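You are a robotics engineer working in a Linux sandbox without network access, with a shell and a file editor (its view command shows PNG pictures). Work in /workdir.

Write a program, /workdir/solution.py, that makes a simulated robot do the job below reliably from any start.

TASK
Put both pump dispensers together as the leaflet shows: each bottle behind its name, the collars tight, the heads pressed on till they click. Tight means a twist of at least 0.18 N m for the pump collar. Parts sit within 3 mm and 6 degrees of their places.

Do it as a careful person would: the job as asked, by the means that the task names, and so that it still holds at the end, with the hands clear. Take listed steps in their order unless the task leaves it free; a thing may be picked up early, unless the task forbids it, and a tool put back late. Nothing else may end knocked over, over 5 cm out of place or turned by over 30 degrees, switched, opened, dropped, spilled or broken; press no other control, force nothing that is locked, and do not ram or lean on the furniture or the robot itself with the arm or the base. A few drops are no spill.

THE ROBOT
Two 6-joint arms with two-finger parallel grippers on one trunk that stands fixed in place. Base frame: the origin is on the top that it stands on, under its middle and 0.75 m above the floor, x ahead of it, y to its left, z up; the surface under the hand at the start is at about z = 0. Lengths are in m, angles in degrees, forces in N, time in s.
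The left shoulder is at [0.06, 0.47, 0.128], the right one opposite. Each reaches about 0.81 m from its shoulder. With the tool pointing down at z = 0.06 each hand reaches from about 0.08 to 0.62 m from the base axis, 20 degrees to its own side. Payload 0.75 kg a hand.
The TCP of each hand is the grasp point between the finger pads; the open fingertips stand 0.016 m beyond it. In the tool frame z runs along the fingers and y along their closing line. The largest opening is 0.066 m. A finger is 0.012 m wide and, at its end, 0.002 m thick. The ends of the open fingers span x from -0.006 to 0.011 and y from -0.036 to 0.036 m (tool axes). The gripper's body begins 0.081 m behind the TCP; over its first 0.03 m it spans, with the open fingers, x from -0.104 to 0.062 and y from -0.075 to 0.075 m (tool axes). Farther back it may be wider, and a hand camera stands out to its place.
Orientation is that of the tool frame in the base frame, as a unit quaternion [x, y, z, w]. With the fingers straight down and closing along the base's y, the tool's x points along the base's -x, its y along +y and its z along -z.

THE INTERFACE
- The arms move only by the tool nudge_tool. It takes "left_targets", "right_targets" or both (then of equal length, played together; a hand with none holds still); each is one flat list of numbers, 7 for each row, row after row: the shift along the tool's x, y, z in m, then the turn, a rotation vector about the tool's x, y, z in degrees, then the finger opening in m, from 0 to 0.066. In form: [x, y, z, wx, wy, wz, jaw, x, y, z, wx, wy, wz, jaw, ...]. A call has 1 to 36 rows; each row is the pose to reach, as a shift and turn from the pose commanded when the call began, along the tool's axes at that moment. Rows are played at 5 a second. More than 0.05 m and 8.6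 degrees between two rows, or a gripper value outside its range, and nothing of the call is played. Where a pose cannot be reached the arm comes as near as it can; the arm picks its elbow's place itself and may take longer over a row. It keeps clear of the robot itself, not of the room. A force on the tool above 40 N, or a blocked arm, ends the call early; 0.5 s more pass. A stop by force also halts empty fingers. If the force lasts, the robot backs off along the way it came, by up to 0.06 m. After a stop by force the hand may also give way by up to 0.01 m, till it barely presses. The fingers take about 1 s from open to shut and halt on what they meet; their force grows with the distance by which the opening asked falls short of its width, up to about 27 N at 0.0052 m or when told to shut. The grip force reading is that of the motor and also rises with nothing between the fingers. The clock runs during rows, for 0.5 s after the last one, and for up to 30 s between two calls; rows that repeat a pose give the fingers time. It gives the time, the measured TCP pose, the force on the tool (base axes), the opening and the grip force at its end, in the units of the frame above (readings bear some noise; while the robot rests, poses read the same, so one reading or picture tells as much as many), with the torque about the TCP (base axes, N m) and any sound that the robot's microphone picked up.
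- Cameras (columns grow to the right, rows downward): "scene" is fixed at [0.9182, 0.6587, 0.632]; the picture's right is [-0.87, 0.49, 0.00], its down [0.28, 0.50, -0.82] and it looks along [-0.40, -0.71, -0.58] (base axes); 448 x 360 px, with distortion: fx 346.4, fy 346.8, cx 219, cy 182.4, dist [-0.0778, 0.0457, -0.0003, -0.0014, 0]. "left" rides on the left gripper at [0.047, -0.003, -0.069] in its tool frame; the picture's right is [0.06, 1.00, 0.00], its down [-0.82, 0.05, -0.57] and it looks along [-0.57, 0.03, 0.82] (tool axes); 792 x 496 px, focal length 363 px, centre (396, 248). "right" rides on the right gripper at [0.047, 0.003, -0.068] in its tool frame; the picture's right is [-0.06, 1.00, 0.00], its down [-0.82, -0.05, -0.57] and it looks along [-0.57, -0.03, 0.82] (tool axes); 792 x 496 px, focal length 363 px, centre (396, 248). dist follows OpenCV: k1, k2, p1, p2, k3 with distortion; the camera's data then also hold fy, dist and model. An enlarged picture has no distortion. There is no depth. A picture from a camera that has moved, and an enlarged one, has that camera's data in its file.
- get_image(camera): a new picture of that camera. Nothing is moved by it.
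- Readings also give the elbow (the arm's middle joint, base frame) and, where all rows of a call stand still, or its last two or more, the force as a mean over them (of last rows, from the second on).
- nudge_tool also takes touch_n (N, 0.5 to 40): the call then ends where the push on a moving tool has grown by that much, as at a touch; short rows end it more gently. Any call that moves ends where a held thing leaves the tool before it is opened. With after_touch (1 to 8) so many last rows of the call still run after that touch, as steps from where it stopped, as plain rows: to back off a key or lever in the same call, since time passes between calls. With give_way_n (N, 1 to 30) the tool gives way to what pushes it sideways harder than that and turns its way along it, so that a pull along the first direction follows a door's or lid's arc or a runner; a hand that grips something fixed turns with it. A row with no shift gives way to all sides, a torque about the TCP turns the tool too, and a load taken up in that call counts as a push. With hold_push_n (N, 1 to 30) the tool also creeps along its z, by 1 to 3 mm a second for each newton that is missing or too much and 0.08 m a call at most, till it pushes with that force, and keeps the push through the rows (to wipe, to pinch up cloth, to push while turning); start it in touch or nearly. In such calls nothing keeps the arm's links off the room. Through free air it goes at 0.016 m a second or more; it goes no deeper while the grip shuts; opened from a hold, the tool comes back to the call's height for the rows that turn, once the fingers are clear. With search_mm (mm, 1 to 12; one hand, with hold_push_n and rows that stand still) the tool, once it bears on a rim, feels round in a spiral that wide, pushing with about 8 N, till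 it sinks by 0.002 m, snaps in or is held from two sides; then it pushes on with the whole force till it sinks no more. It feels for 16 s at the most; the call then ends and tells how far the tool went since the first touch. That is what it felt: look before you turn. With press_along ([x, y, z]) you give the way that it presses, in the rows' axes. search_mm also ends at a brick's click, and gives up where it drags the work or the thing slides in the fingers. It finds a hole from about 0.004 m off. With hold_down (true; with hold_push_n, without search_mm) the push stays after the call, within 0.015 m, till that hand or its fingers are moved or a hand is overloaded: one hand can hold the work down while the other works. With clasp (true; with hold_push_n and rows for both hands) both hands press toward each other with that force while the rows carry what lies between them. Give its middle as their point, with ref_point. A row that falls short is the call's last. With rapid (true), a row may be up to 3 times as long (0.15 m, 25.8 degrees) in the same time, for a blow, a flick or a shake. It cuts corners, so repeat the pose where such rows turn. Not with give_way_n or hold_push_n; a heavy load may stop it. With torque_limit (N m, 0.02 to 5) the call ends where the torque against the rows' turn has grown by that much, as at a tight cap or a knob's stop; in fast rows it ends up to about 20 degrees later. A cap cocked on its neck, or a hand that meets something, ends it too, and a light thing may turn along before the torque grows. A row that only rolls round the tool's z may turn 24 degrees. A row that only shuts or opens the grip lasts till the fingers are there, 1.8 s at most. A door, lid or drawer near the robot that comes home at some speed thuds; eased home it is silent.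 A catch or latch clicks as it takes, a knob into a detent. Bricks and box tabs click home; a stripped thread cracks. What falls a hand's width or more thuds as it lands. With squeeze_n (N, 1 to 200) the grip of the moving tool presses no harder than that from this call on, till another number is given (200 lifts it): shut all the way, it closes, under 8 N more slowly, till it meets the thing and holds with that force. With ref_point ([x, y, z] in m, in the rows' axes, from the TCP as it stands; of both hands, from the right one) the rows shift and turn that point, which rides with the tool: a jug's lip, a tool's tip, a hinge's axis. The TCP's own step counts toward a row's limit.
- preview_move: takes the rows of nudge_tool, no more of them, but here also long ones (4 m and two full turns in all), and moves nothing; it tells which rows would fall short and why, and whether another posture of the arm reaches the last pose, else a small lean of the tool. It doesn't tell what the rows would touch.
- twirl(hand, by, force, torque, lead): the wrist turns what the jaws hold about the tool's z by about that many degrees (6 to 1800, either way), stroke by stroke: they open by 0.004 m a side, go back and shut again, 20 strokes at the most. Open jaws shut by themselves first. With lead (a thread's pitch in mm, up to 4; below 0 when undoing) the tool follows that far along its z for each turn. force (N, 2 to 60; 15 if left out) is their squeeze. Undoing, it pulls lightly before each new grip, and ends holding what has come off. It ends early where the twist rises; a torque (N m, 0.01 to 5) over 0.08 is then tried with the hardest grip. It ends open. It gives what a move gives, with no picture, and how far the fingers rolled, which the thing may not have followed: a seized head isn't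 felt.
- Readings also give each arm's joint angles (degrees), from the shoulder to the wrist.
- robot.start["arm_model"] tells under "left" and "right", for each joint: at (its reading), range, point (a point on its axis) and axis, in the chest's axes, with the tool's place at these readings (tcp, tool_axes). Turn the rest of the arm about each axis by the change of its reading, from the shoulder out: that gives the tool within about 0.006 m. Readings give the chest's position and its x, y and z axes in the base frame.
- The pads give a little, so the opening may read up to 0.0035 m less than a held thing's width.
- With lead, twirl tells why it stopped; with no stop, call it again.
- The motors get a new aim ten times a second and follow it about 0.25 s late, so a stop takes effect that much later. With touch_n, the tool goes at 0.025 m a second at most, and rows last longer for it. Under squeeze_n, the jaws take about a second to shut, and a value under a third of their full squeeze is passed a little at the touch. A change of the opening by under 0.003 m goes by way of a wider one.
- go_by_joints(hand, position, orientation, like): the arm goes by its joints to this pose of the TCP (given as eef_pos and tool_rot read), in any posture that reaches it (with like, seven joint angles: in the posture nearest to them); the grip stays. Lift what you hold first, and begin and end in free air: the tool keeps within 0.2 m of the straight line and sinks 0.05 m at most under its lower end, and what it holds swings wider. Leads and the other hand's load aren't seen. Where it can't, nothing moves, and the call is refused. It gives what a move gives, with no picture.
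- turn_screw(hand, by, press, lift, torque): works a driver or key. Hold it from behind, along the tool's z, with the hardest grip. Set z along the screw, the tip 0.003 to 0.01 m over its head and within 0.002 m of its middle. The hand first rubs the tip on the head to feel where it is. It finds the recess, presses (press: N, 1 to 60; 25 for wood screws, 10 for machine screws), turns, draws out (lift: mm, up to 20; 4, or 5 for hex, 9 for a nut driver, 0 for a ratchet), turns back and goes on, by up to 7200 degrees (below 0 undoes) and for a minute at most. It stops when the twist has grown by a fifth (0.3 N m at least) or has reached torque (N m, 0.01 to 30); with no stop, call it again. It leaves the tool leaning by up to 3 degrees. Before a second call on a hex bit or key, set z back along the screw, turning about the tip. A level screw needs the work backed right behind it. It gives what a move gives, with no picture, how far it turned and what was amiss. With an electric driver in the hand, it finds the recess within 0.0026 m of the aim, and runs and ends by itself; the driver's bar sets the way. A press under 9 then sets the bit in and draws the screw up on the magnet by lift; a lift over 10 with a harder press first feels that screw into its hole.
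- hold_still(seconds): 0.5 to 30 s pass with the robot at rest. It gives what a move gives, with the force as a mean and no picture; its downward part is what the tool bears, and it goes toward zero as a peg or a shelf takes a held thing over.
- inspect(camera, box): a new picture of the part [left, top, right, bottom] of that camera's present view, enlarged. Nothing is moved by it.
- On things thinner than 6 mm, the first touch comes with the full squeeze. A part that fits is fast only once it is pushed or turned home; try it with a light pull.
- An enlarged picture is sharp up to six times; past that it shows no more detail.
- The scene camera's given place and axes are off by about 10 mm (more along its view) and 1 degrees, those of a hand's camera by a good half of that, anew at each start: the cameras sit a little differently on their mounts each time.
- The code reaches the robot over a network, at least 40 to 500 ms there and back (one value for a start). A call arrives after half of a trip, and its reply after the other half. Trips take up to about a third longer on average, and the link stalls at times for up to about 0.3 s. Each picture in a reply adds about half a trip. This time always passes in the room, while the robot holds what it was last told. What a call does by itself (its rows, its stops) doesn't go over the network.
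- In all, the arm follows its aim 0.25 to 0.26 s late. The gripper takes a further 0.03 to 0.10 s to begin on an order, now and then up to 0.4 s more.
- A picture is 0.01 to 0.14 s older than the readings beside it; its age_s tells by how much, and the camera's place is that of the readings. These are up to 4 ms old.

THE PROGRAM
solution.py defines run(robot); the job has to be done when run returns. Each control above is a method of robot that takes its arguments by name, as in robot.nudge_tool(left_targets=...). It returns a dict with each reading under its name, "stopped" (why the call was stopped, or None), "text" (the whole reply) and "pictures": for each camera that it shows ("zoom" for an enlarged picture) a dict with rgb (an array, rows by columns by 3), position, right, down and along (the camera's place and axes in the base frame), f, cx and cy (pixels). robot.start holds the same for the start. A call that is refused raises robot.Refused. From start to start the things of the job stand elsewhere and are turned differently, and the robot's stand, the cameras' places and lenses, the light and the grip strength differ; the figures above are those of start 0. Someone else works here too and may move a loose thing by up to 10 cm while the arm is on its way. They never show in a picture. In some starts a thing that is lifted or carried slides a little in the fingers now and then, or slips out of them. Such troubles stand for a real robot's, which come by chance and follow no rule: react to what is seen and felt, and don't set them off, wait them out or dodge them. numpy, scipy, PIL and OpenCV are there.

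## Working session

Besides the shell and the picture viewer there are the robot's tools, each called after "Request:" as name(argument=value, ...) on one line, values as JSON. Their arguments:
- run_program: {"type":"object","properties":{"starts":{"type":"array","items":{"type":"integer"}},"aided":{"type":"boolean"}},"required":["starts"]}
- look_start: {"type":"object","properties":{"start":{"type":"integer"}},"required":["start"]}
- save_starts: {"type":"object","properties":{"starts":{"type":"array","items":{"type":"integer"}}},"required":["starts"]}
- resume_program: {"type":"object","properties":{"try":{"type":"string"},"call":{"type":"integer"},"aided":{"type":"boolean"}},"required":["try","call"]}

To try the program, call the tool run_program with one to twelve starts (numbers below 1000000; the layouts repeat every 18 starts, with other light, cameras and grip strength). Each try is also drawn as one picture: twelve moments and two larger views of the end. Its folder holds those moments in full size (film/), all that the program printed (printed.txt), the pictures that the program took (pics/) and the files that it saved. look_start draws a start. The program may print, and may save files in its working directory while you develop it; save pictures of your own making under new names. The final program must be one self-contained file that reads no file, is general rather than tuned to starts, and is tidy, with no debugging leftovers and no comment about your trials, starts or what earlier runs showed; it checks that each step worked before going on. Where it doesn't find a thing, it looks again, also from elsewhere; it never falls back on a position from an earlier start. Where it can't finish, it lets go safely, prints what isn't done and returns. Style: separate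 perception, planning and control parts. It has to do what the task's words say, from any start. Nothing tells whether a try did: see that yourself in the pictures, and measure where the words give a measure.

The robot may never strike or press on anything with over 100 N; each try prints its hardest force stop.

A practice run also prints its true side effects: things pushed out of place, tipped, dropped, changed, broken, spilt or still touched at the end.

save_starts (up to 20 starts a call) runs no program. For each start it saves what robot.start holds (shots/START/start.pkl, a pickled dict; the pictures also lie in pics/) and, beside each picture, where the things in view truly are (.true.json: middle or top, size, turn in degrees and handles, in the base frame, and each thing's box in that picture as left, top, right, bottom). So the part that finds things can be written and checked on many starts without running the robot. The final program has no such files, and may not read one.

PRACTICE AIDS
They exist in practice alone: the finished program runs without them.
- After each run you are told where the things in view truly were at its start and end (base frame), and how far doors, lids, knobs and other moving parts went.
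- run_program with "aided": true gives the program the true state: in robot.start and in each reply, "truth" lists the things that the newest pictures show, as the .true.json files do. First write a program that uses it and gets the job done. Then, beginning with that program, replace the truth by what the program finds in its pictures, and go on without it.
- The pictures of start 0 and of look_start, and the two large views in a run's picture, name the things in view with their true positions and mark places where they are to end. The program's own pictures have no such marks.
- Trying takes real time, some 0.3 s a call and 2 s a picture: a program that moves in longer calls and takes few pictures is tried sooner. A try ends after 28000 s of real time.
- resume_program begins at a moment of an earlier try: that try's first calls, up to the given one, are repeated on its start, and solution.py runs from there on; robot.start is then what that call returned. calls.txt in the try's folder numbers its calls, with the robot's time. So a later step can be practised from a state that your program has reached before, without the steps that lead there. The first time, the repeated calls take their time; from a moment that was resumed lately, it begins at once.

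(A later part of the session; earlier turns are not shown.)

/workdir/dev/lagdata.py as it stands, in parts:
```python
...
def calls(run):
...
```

```bash
cd /workdir/dev; cat seq.py; ls src; cmp ../runs/037_start144/solution.py ../solution.py && echo identical
```

```text
# seq.py RUN                 -> picture counts per step
# seq.py RUN start:idx:n ... -> sheet of the first n pictures of those groups
import glob,re,sys,cv2,numpy as np
def groups(d):
    P=sorted((int(m[1]),m[2],p) for p in glob.glob(d+'/pics/*.png') for m in [re.search(r'pics/(\d+)_(\w+)',p)])
    G=[]
    for n,s,p in P:
        if n==0: continue
        if G and G[-1][0]==s[0]: G[-1][1].append(p)
        else: G.append([s[0],[p]])
    z=[g[0] for g in G].index('z') if any(g[0]=='z' for g in G) else -1
    return G[:z+1],G[z+1:]
if len(sys.argv)==2:
    for d in sorted(glob.glob('/workdir/runs/%s_*'%sys.argv[1])):
        a,b=groups(d); f=lambda G:' '.join('%s%d'%(s,len(p)) for s,p in G); print(d.split('start')[1],'%-28s'%f(a),'|',f(b))
else:
    ims=[]
    for a in sys.argv[2:]:
        s,i,n,*k=map(int,a.split(':')); P=groups('/workdir/runs/%s_start%d'%(sys.argv[1],s))[1][i][1][(k or [0])[0]:][:n]
        for p in P:
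            im=np.uint8(255*(cv2.resize(cv2.imread(p),(360,225),interpolation=cv2.INTER_AREA)/255)**0.7); cv2.putText(im,'%d %s'%(s,p.split('/')[-1][:-4]),(4,16),0,0.5,(0,255,255),1); ims.append(im)
        while len(ims)%5: ims.append(0*ims[0])
    cv2.imwrite('/tmp/a.png',np.vstack([np.hstack(ims[i:i+5]) for i in range(0,len(ims),5)]))
a_geometry.py
b_solids.py
c_things.py
d_vision.py
e_kinematics.py
f_perception.py
g_planning.py
h_arm.py
i_skills.py
j_job.py
identical
```

View /workdir/runs/037_start145/film.png

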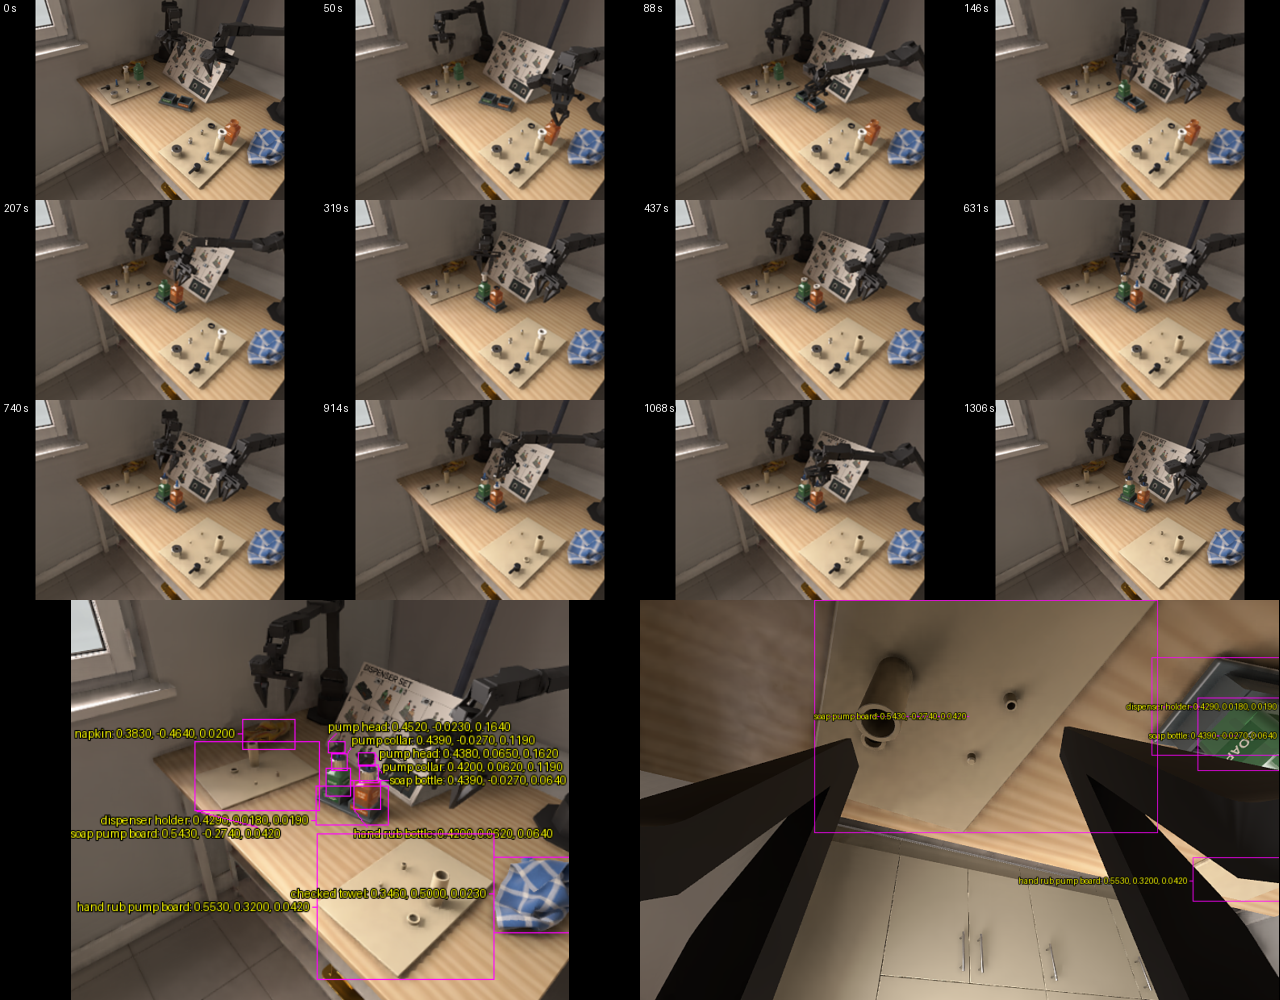

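```bash
cd /workdir/dev; python3 - 037 145:1:11 150:1:11 153:3:8 < seq.py; head -5 ../runs/037_start145/calls.txt; grep -c . ../runs/037_start1*/calls.txt; grep -l -i -E "left the tool|thud" ../runs/037_start*/calls.txt
```

```text
1 0.9 s go_by_joints
2 3.6 s nudge_tool
3 4.5 s go_by_joints
4 6.4 s nudge_tool
5 9.1 s nudge_tool
../runs/037_start144/calls.txt:699
../runs/037_start145/calls.txt:756
../runs/037_start146/calls.txt:784
../runs/037_start147/calls.txt:742
../runs/037_start148/calls.txt:740
../runs/037_start149/calls.txt:754
../runs/037_start150/calls.txt:781
../runs/037_start151/calls.txt:728
../runs/037_start152/calls.txt:858
../runs/037_start153/calls.txt:681
```

View /tmp/a.png

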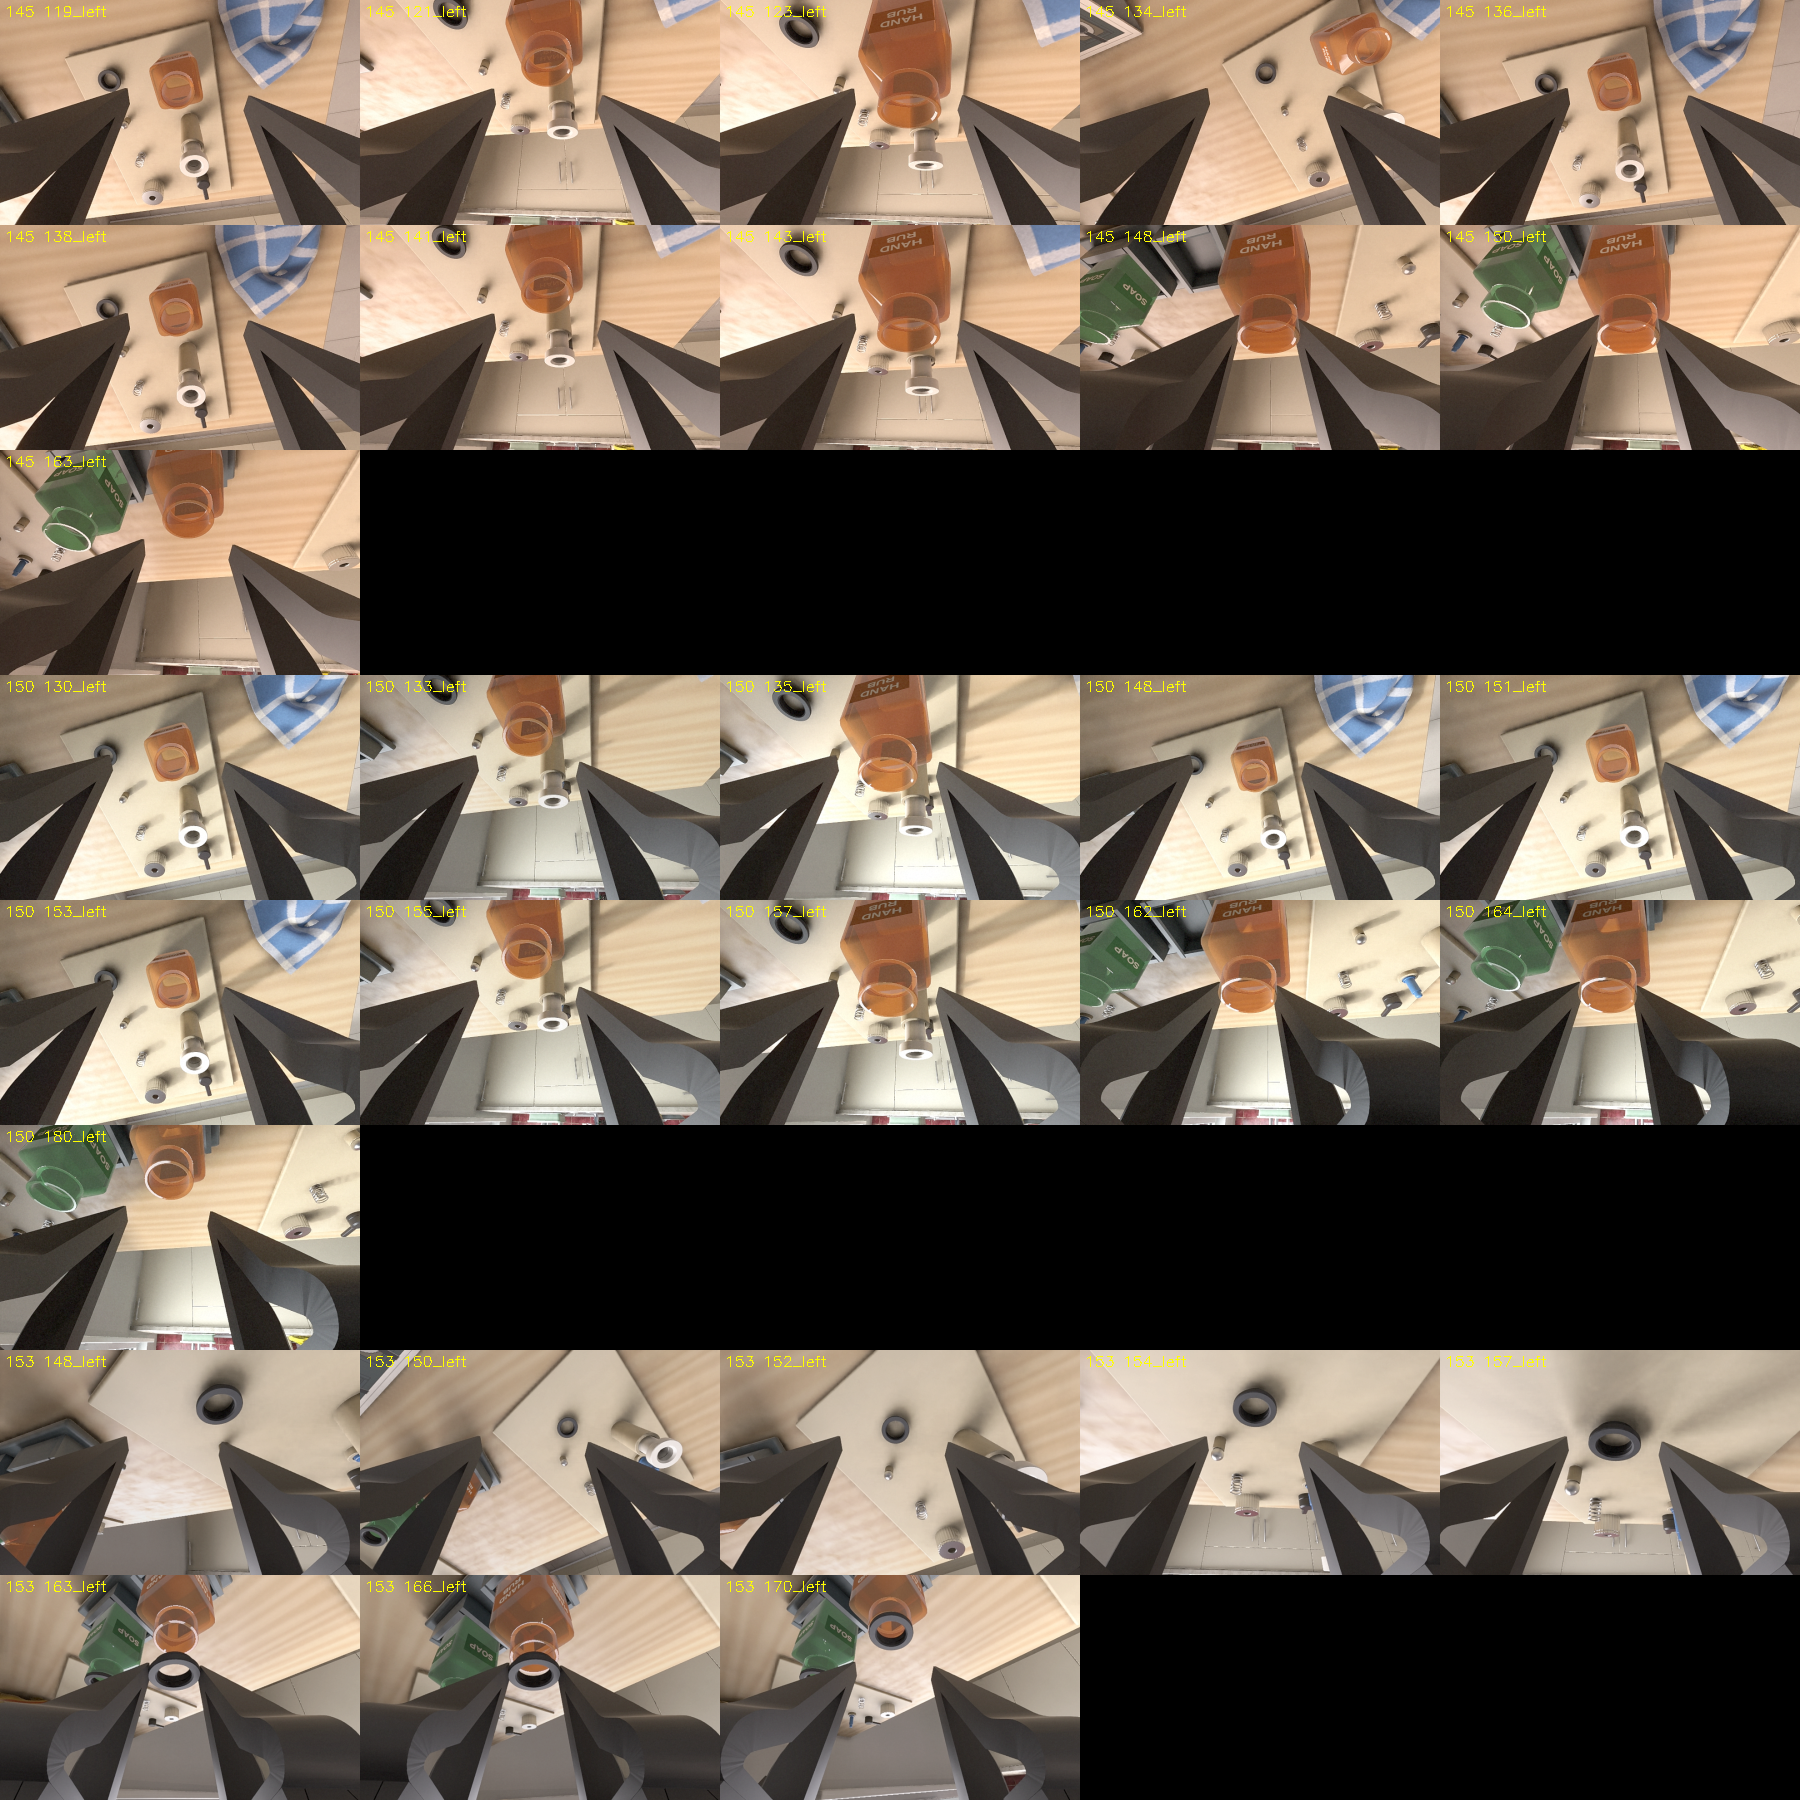

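```bash
cd /workdir; sed -n 122,149p runs/037_start145/calls.txt | tr '\n' ';'; echo; echo; sed -n 134,163p runs/037_start150/calls.txt | tr '\n' ';'; echo; grep -n "def " dev/src/j_job.py dev/src/i_skills.py | cut -c1-130; sed -n '/def pick/,/^    def [a-oq-z]/p' dev/src/i_skills.py | head -90
```

```text
122 200.0 s nudge_tool;123 200.2 s get_image;124 201.9 s nudge_tool;125 203.0 s nudge_tool;126 204.1 s nudge_tool;127 205.2 s nudge_tool;128 206.3 s nudge_tool;129 207.4 s nudge_tool;130 209.0 s nudge_tool;131 210.6 s nudge_tool;132 212.0 s nudge_tool;133 213.3 s nudge_tool;134 215.0 s nudge_tool;135 215.3 s get_image;136 219.0 s nudge_tool;137 219.9 s go_by_joints;138 223.0 s nudge_tool;139 223.2 s get_image;140 225.0 s nudge_tool;141 225.2 s get_image;142 226.7 s nudge_tool;143 227.8 s nudge_tool;144 228.9 s nudge_tool;145 231.9 s nudge_tool;146 233.2 s nudge_tool;147 236.2 s nudge_tool;148 236.3 s get_image;149 238.6 s nudge_tool;

134 223.2 s get_image;135 226.3 s nudge_tool;136 226.5 s get_image;137 228.3 s nudge_tool;138 229.4 s nudge_tool;139 230.5 s nudge_tool;140 231.6 s nudge_tool;141 232.8 s nudge_tool;142 234.3 s nudge_tool;143 235.4 s nudge_tool;144 236.9 s nudge_tool;145 238.0 s nudge_tool;146 239.1 s nudge_tool;147 240.6 s nudge_tool;148 241.9 s nudge_tool;149 243.4 s nudge_tool;150 243.6 s get_image;151 247.3 s nudge_tool;152 248.3 s go_by_joints;153 251.0 s nudge_tool;154 251.2 s get_image;155 253.2 s nudge_tool;156 253.4 s get_image;157 256.8 s nudge_tool;158 258.1 s nudge_tool;159 261.4 s nudge_tool;160 261.6 s get_image;161 263.7 s nudge_tool;162 263.9 s get_image;163 265.6 s nudge_tool;
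dev/src/j_job.py:9:    def __init__(self, robot):
dev/src/j_job.py:16:    def free_hands(self):
dev/src/j_job.py:19:    def note_holder(self, pose):
dev/src/j_job.py:24:    def find_holder(self):
dev/src/j_job.py:32:    def bring_holder(self):
dev/src/j_job.py:54:    def size_up_holder(self):
dev/src/j_job.py:58:    def read_names(self):
dev/src/j_job.py:68:    def sort_out(self, hand, trouble, afresh):
dev/src/j_job.py:77:    def insist(self, hand, step, *arguments):
dev/src/j_job.py:90:    def assemble(self):
dev/src/j_job.py:104:    def clear_hands(self):
dev/src/j_job.py:110:    def return_holder(self):
dev/src/j_job.py:119:    def straighten_heads(self):
dev/src/j_job.py:128:    def undone(self):
dev/src/j_job.py:137:def run(robot):
dev/src/i_skills.py:14:    def __init__(self, robot, side, assembly):
dev/src/i_skills.py:26:    def over(self, x, outward, z, heading, tilt):
dev/src/i_skills.py:30:    def travel(self, goal, jaw=None):
dev/src/i_skills.py:34:    def look_at(self, point, swerve=0, distance=290):
dev/src/i_skills.py:38:    def parking(self):
dev/src/i_skills.py:41:    def park(self):
dev/src/i_skills.py:45:    def carries(self):
dev/src/i_skills.py:48:    def let_go(self):
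dev/src/i_skills.py:54:    def set_down(self, pose):
dev/src/i_skills.py:62:    def release(self):
dev/src/i_skills.py:69:    def wake(self):
dev/src/i_skills.py:73:    def learn_mount(self):
dev/src/i_skills.py:84:    def survey_tray(self):
dev/src/i_skills.py:97:    def find_holder(self):
dev/src/i_skills.py:109:    def size_up_holder(self):
dev/src/i_skills.py:113:    def size_up_part(self, kind, swerve=0):
dev/src/i_skills.py:118:    def find_part(self, kind):
dev/src/i_skills.py:131:    def reach_for(self, kind):
dev/src/i_skills.py:141:        def grip():
dev/src/i_skills.py:153:    def close_on(self, kind):
dev/src/i_skills.py:158:    def take(self, kind):
dev/src/i_skills.py:172:    def stand_up(self, kind):
dev/src/i_skills.py:181:    def take_upright(self, kind):
dev/src/i_skills.py:193:    def holding_at(self, twist, height):
dev/src/i_skills.py:197:    def line_up(self, kind, twist):
dev/src/i_skills.py:213:    def centre(self, twist, height, **tolerances):
dev/src/i_skills.py:218:    def lower(self, twist, height):
dev/src/i_skills.py:234:    def leaning_back(self, twist, height, lean, pivot):
dev/src/i_skills.py:238:    def fit(self, kind):
dev/src/i_skills.py:252:    def withdraw(self):
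dev/src/i_skills.py:256:    def prop_spring(self, twist):
dev/src/i_skills.py:262:    def press_on(self):
dev/src/i_skills.py:279:    def stand_head(self, lean=0):
dev/src/i_skills.py:289:    def hover(self, kind, swerve):
dev/src/i_skills.py:295:    def check(self, kind, limit=3.5):
dev/src/i_skills.py:304:    def reject(self, kind, pose=None):
dev/src/i_skills.py:312:    def turn_collar(self, rise=-np.inf):
dev/src/i_skills.py:340:    def take_fitted(self, kind, height, lean):
dev/src/i_skills.py:355:    def lever_barrel(self):
dev/src/i_skills.py:363:    def add(self, kind):
dev/src/i_skills.py:377:    def turn_spring(self):
dev/src/i_skills.py:386:    def straighten(self):
dev/src/i_skills.py:401:    def grip_holder(self, handle):
dev/src/i_skills.py:412:    def slide(self, handle, goal):
```

View /workdir/runs/037_start152/film.png

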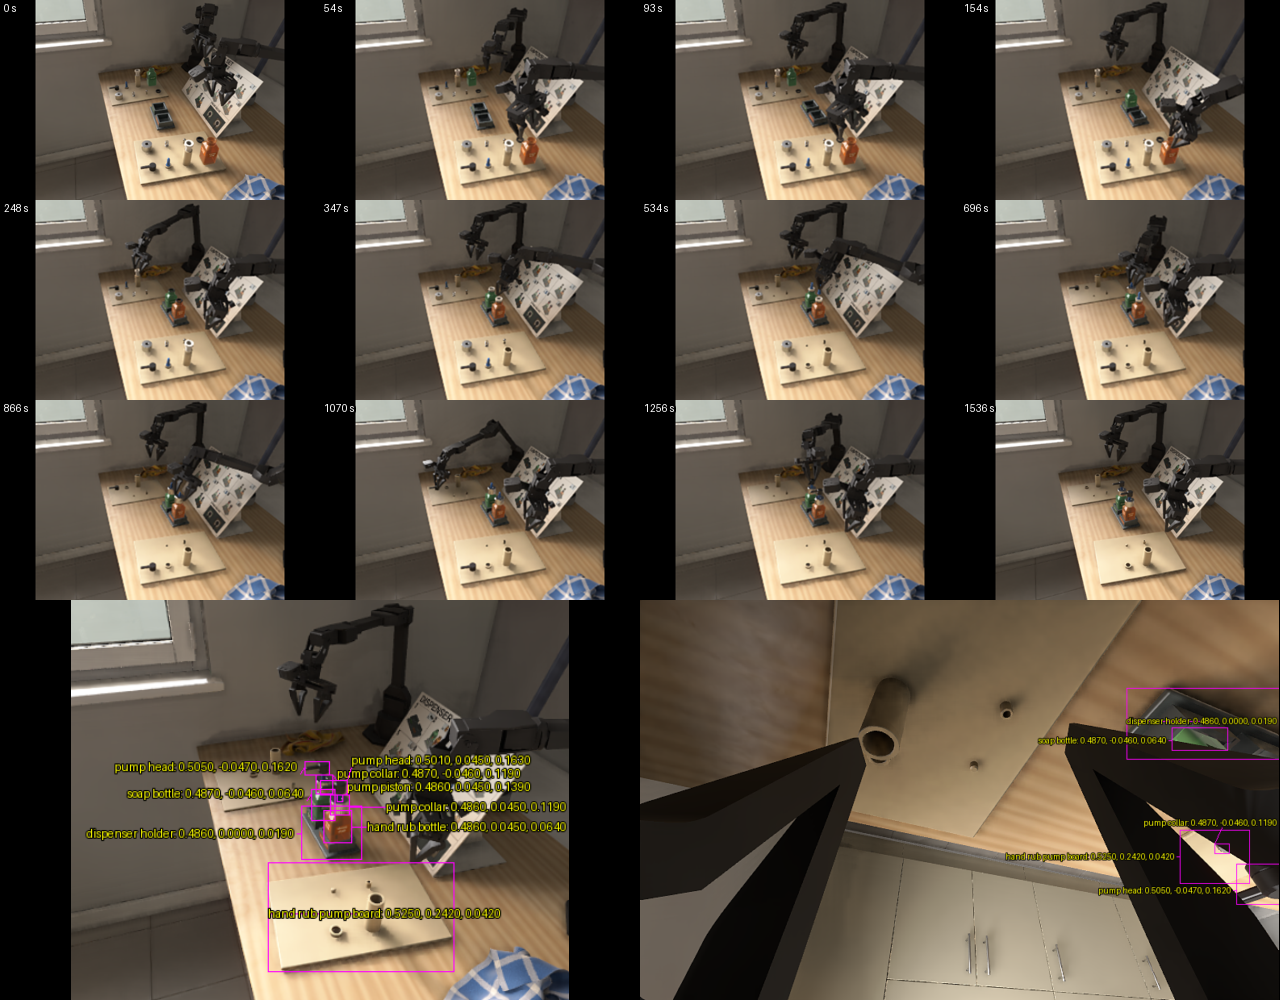

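```bash
cd /workdir; sed -n 44,68p dev/src/i_skills.py; sed -n 131,171p dev/src/i_skills.py; sed -n 68,89p dev/src/j_job.py; sed -n 119,160p dev/src/j_job.py; sed -n 386,400p dev/src/i_skills.py; echo; for s in 145 150; do ls runs/037_start$s/pics | grep png | sed -n 22,42p | tr '\n' ' '; echo; done; sed -n 148,160p runs/037_start145/calls.txt | tr '\n' ';'; echo; sed -n 162,174p runs/037_start150/calls.txt | tr '\n' ';'
```

```text
    def carries(self):
        return self.bench.holds() and self.bench.load not in self.fitted

    def let_go(self):
        """Frees the fingers; a part that they hold goes back to where it was taken."""
        if self.carries():
            self.set_down(self.taken_from)
        self.release()

    def set_down(self, pose):
        tool = pose @ self.bench.held.inverse()
        above = tool.raised(self.bench.load.lift)
        self.travel(above)
        self.arm.settle(above, self.bench.held.p, across=1.5, rise=3, angle=2, tries=4)
        self.arm.go(tool.raised(1), speed=6)
        self.arm.settle(tool.raised(0.5), self.bench.held.p, across=1, angle=2, tries=4)

    def release(self):
        if self.bench.load:
            self.bench.note_release()
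        self.arm.set_jaw(min(self.arm.gap + 17, JAW_OPEN))

    # ---- finding things

    def reach_for(self, kind):
        """Brings the open fingers round a part; tells whether it was where it was last seen."""
        arm, bench, gap = self.arm, self.bench, min(kind.width + 26, JAW_OPEN)
        if kind is BOTTLE and not self.size_up_part(kind):
            return False
        if has_fallen(kind, bench.loose[kind]):
            axes = plan_fallen_grip(arm.model, kind, bench.loose[kind], bench.home(kind), bench.bulk(kind), gap)
        else:
            axes = plan_grip(arm.model, kind, bench.loose[kind], bench.seat(kind), bench.bulk(kind), gap)

        def grip():
            return pinching(bench.loose[kind] @ (UP * kind.grip), axes)

        self.travel(grip().raised(35), gap)
        if not bench.see_part(kind, 12, 12 * (kind is HEAD)):
            return False
        arm.go(grip().raised(25), grip().raised(2), speed=15)
        if not bench.see_part(kind, 3, 0):
            return False
        arm.settle(grip(), across=1.0, rise=0.9, angle=1.5)
        return True

    def close_on(self, kind):
        self.arm.set_jaw(0, wait=5, squeeze_n=FIRM if kind in (BOTTLE, BARREL, COLLAR, HEAD) else GENTLE)
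        if abs(self.arm.gap + 1 - kind.width) > 4:
            raise Trouble(f"the fingers missed the {kind.name}")

    def take(self, kind):
        if kind in self.bench.lost or not self.reach_for(kind):
            self.find_part(kind)
            if not self.reach_for(kind):
                raise Trouble(f"the {kind.name} does not stay where it was seen")
        self.close_on(kind)
        if kind is BALL and self.arm.gap > PEDESTAL_GAP:
            self.arm.set_jaw(kind.width + 10)
            self.arm.settle(self.arm.pose.raised(2), across=1.0, rise=0.7, angle=1.5)
            self.close_on(kind)
        self.taken_from, self.arm.heard = self.bench.loose.pop(kind), ""
        self.bench.note_grip(kind, self.taken_from)
        self.arm.go(self.arm.pose.raised(kind.lift), speed=10, rest=0)

    def sort_out(self, hand, trouble, afresh):
        if afresh or not hand.carries():
            hand.let_go()
        if isinstance(trouble, HolderMoved) or not hand.carries():
            hand.park()
        if isinstance(trouble, HolderMoved):
            self.find_holder()
            self.bring_holder()

    def insist(self, hand, step, *arguments):
        """Takes a step, and after any trouble sorts things out and takes it again."""
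        trouble = None
        for attempt in range(TRIES):
            try:
                if trouble:
                    self.sort_out(hand, trouble, afresh=attempt == TRIES // 2)
                step(*arguments)
                return hand.park()
            except Trouble as newest:
                trouble = newest
        raise trouble

    def straighten_heads(self):
        """Goes from head to head, till both are found straight in the same round."""
        hands = [hand for hand in self.hands.values() if HEAD in hand.fitted]
        for _ in range(2 * TRIES):
            for hand in hands:
                self.insist(hand, hand.straighten)
            if all(hand.straight for hand in hands):
                return

    def undone(self):
        steps = []
        for side, hand in self.hands.items():
            steps += [f"fitting the {side} {kind.name}" for kind in KINDS if kind not in hand.fitted]
            steps += [f"tightening the {side} collar"] * (not hand.tight)
            steps += [f"setting the {side} head straight"] * (not hand.straight)
        return steps


def run(robot):
    job = Job(robot)
    for stage in (job.assemble, job.clear_hands, job.return_holder, job.clear_hands):
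        try:
            stage()
        except (Trouble, robot.Refused) as trouble:
            print(f"Gave up: {trouble}.")
    if job.undone():
        print(f"Not done: {', '.join(job.undone())}.")
    def straighten(self):
        """Looks whether the head stands straight, and sets it up anew if a leaning spring has tipped it."""
        self.look_at(self.bench.seat(COLLAR) @ (UP * COLLAR.height), distance=190)
        flaw = self.bench.see_head()
        worst = max(level_length(flaw) / 2.4, level_length(flaw[3:]) / 3, abs(flaw[5]) / 3.5)
        self.straight = worst < 1 + 0.05 * self.settings
        if not self.straight:
            self.settings += 1
            self.take_fitted(HEAD, HEAD.grip, lean=3)
            self.turn_spring()
            self.stand_head(lean=1 + self.settings % 2)
            self.withdraw()

    # ---- sliding the holder


072_right.png 077_left.png 081_zoom.png 083_right.png 086_right.png 088_right.png 095_right.png 098_right.png 114_right.png 119_left.png 121_left.png 123_left.png 134_left.png 136_left.png 138_left.png 141_left.png 143_left.png 148_left.png 150_left.png 163_left.png 168_right.png 
074_right.png 084_right.png 089_right.png 094_left.png 098_zoom.png 100_right.png 103_right.png 105_right.png 113_right.png 115_right.png 126_right.png 130_left.png 133_left.png 135_left.png 148_left.png 151_left.png 153_left.png 155_left.png 157_left.png 162_left.png 164_left.png 
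148 236.3 s get_image;149 238.6 s nudge_tool;150 238.8 s get_image;151 240.4 s nudge_tool;152 241.6 s nudge_tool;153 242.6 s nudge_tool;154 244.2 s nudge_tool;155 245.5 s nudge_tool;156 247.2 s nudge_tool;157 247.4 s get_image;158 251.2 s nudge_tool;159 252.1 s go_by_joints;160 254.8 s nudge_tool;
162 263.9 s get_image;163 265.6 s nudge_tool;164 266.7 s nudge_tool;165 267.8 s nudge_tool;166 268.9 s nudge_tool;167 270.0 s nudge_tool;168 271.1 s nudge_tool;169 272.6 s nudge_tool;170 273.9 s nudge_tool;171 275.6 s nudge_tool;172 275.8 s get_image;173 279.6 s nudge_tool;174 280.5 s go_by_joints;
```

```bash
cd /workdir; python3 - <<'E'
import glob,re
for s,a,b in ((145,123,150),(150,135,164)):
    d=f'runs/037_start{s}'
    P=sorted(int(re.search(r'pics/(\d+)_',p)[1]) for p in glob.glob(d+'/pics/*.png')); P=[p for p in P if p]
    L=[l.split() for l in open(d+'/calls.txt')]
    I=[i for i,l in enumerate(L) if l[3] in('get_image','inspect')]
    print(s,len(P),len(I))
    m=dict(zip(I,P)); i0=I[P.index(a)]; i1=I[P.index(b)]
    print('; '.join(('[pic %d @%s]'%(m[i],L[i][1])) if i in m else '%s %.1f'%(L[i][3][:2],float(L[i][1])-float(L[i-1][1])) for i in range(i0,i1+1)))
E
grep -n -i -B3 -A3 "left the tool" dev/src/*.py; cat runs/037_start145/pics/134_left.json | head -c 600
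```

```text
145 158 158
[pic 123 @161.4]; nu 3.4; nu 1.1; nu 2.1; go 0.9; nu 1.3; nu 2.3; go 0.9; nu 3.0; [pic 134 @176.6]; nu 4.2; [pic 136 @181.0]; nu 2.2; [pic 138 @183.4]; nu 3.2; [pic 141 @186.7]; nu 1.9; [pic 143 @188.8]; nu 3.4; nu 1.3; nu 3.2; [pic 148 @196.8]; nu 3.2; [pic 150 @200.2]
150 156 156
[pic 135 @187.4]; nu 1.5; nu 1.1; nu 1.1; nu 2.9; nu 1.3; nu 1.0; go 0.9; nu 1.4; nu 1.9; go 0.9; nu 2.4; [pic 148 @204.0]; nu 3.4; [pic 151 @207.6]; nu 2.2; [pic 153 @210.0]; nu 3.3; [pic 155 @213.5]; nu 1.9; [pic 157 @215.6]; nu 3.3; nu 1.2; nu 3.0; [pic 162 @223.2]; nu 3.1; [pic 164 @226.5]
{"position": [0.3947, 0.2839, 0.2768], "right": [0.4829, 0.8755, -0.0179], "down": [0.7923, -0.4282, 0.4347], "along": [0.373, -0.2241, -0.9004], "f": 363.1, "cx": 396.0, "cy": 248.0, "age_s": 0.029}
```

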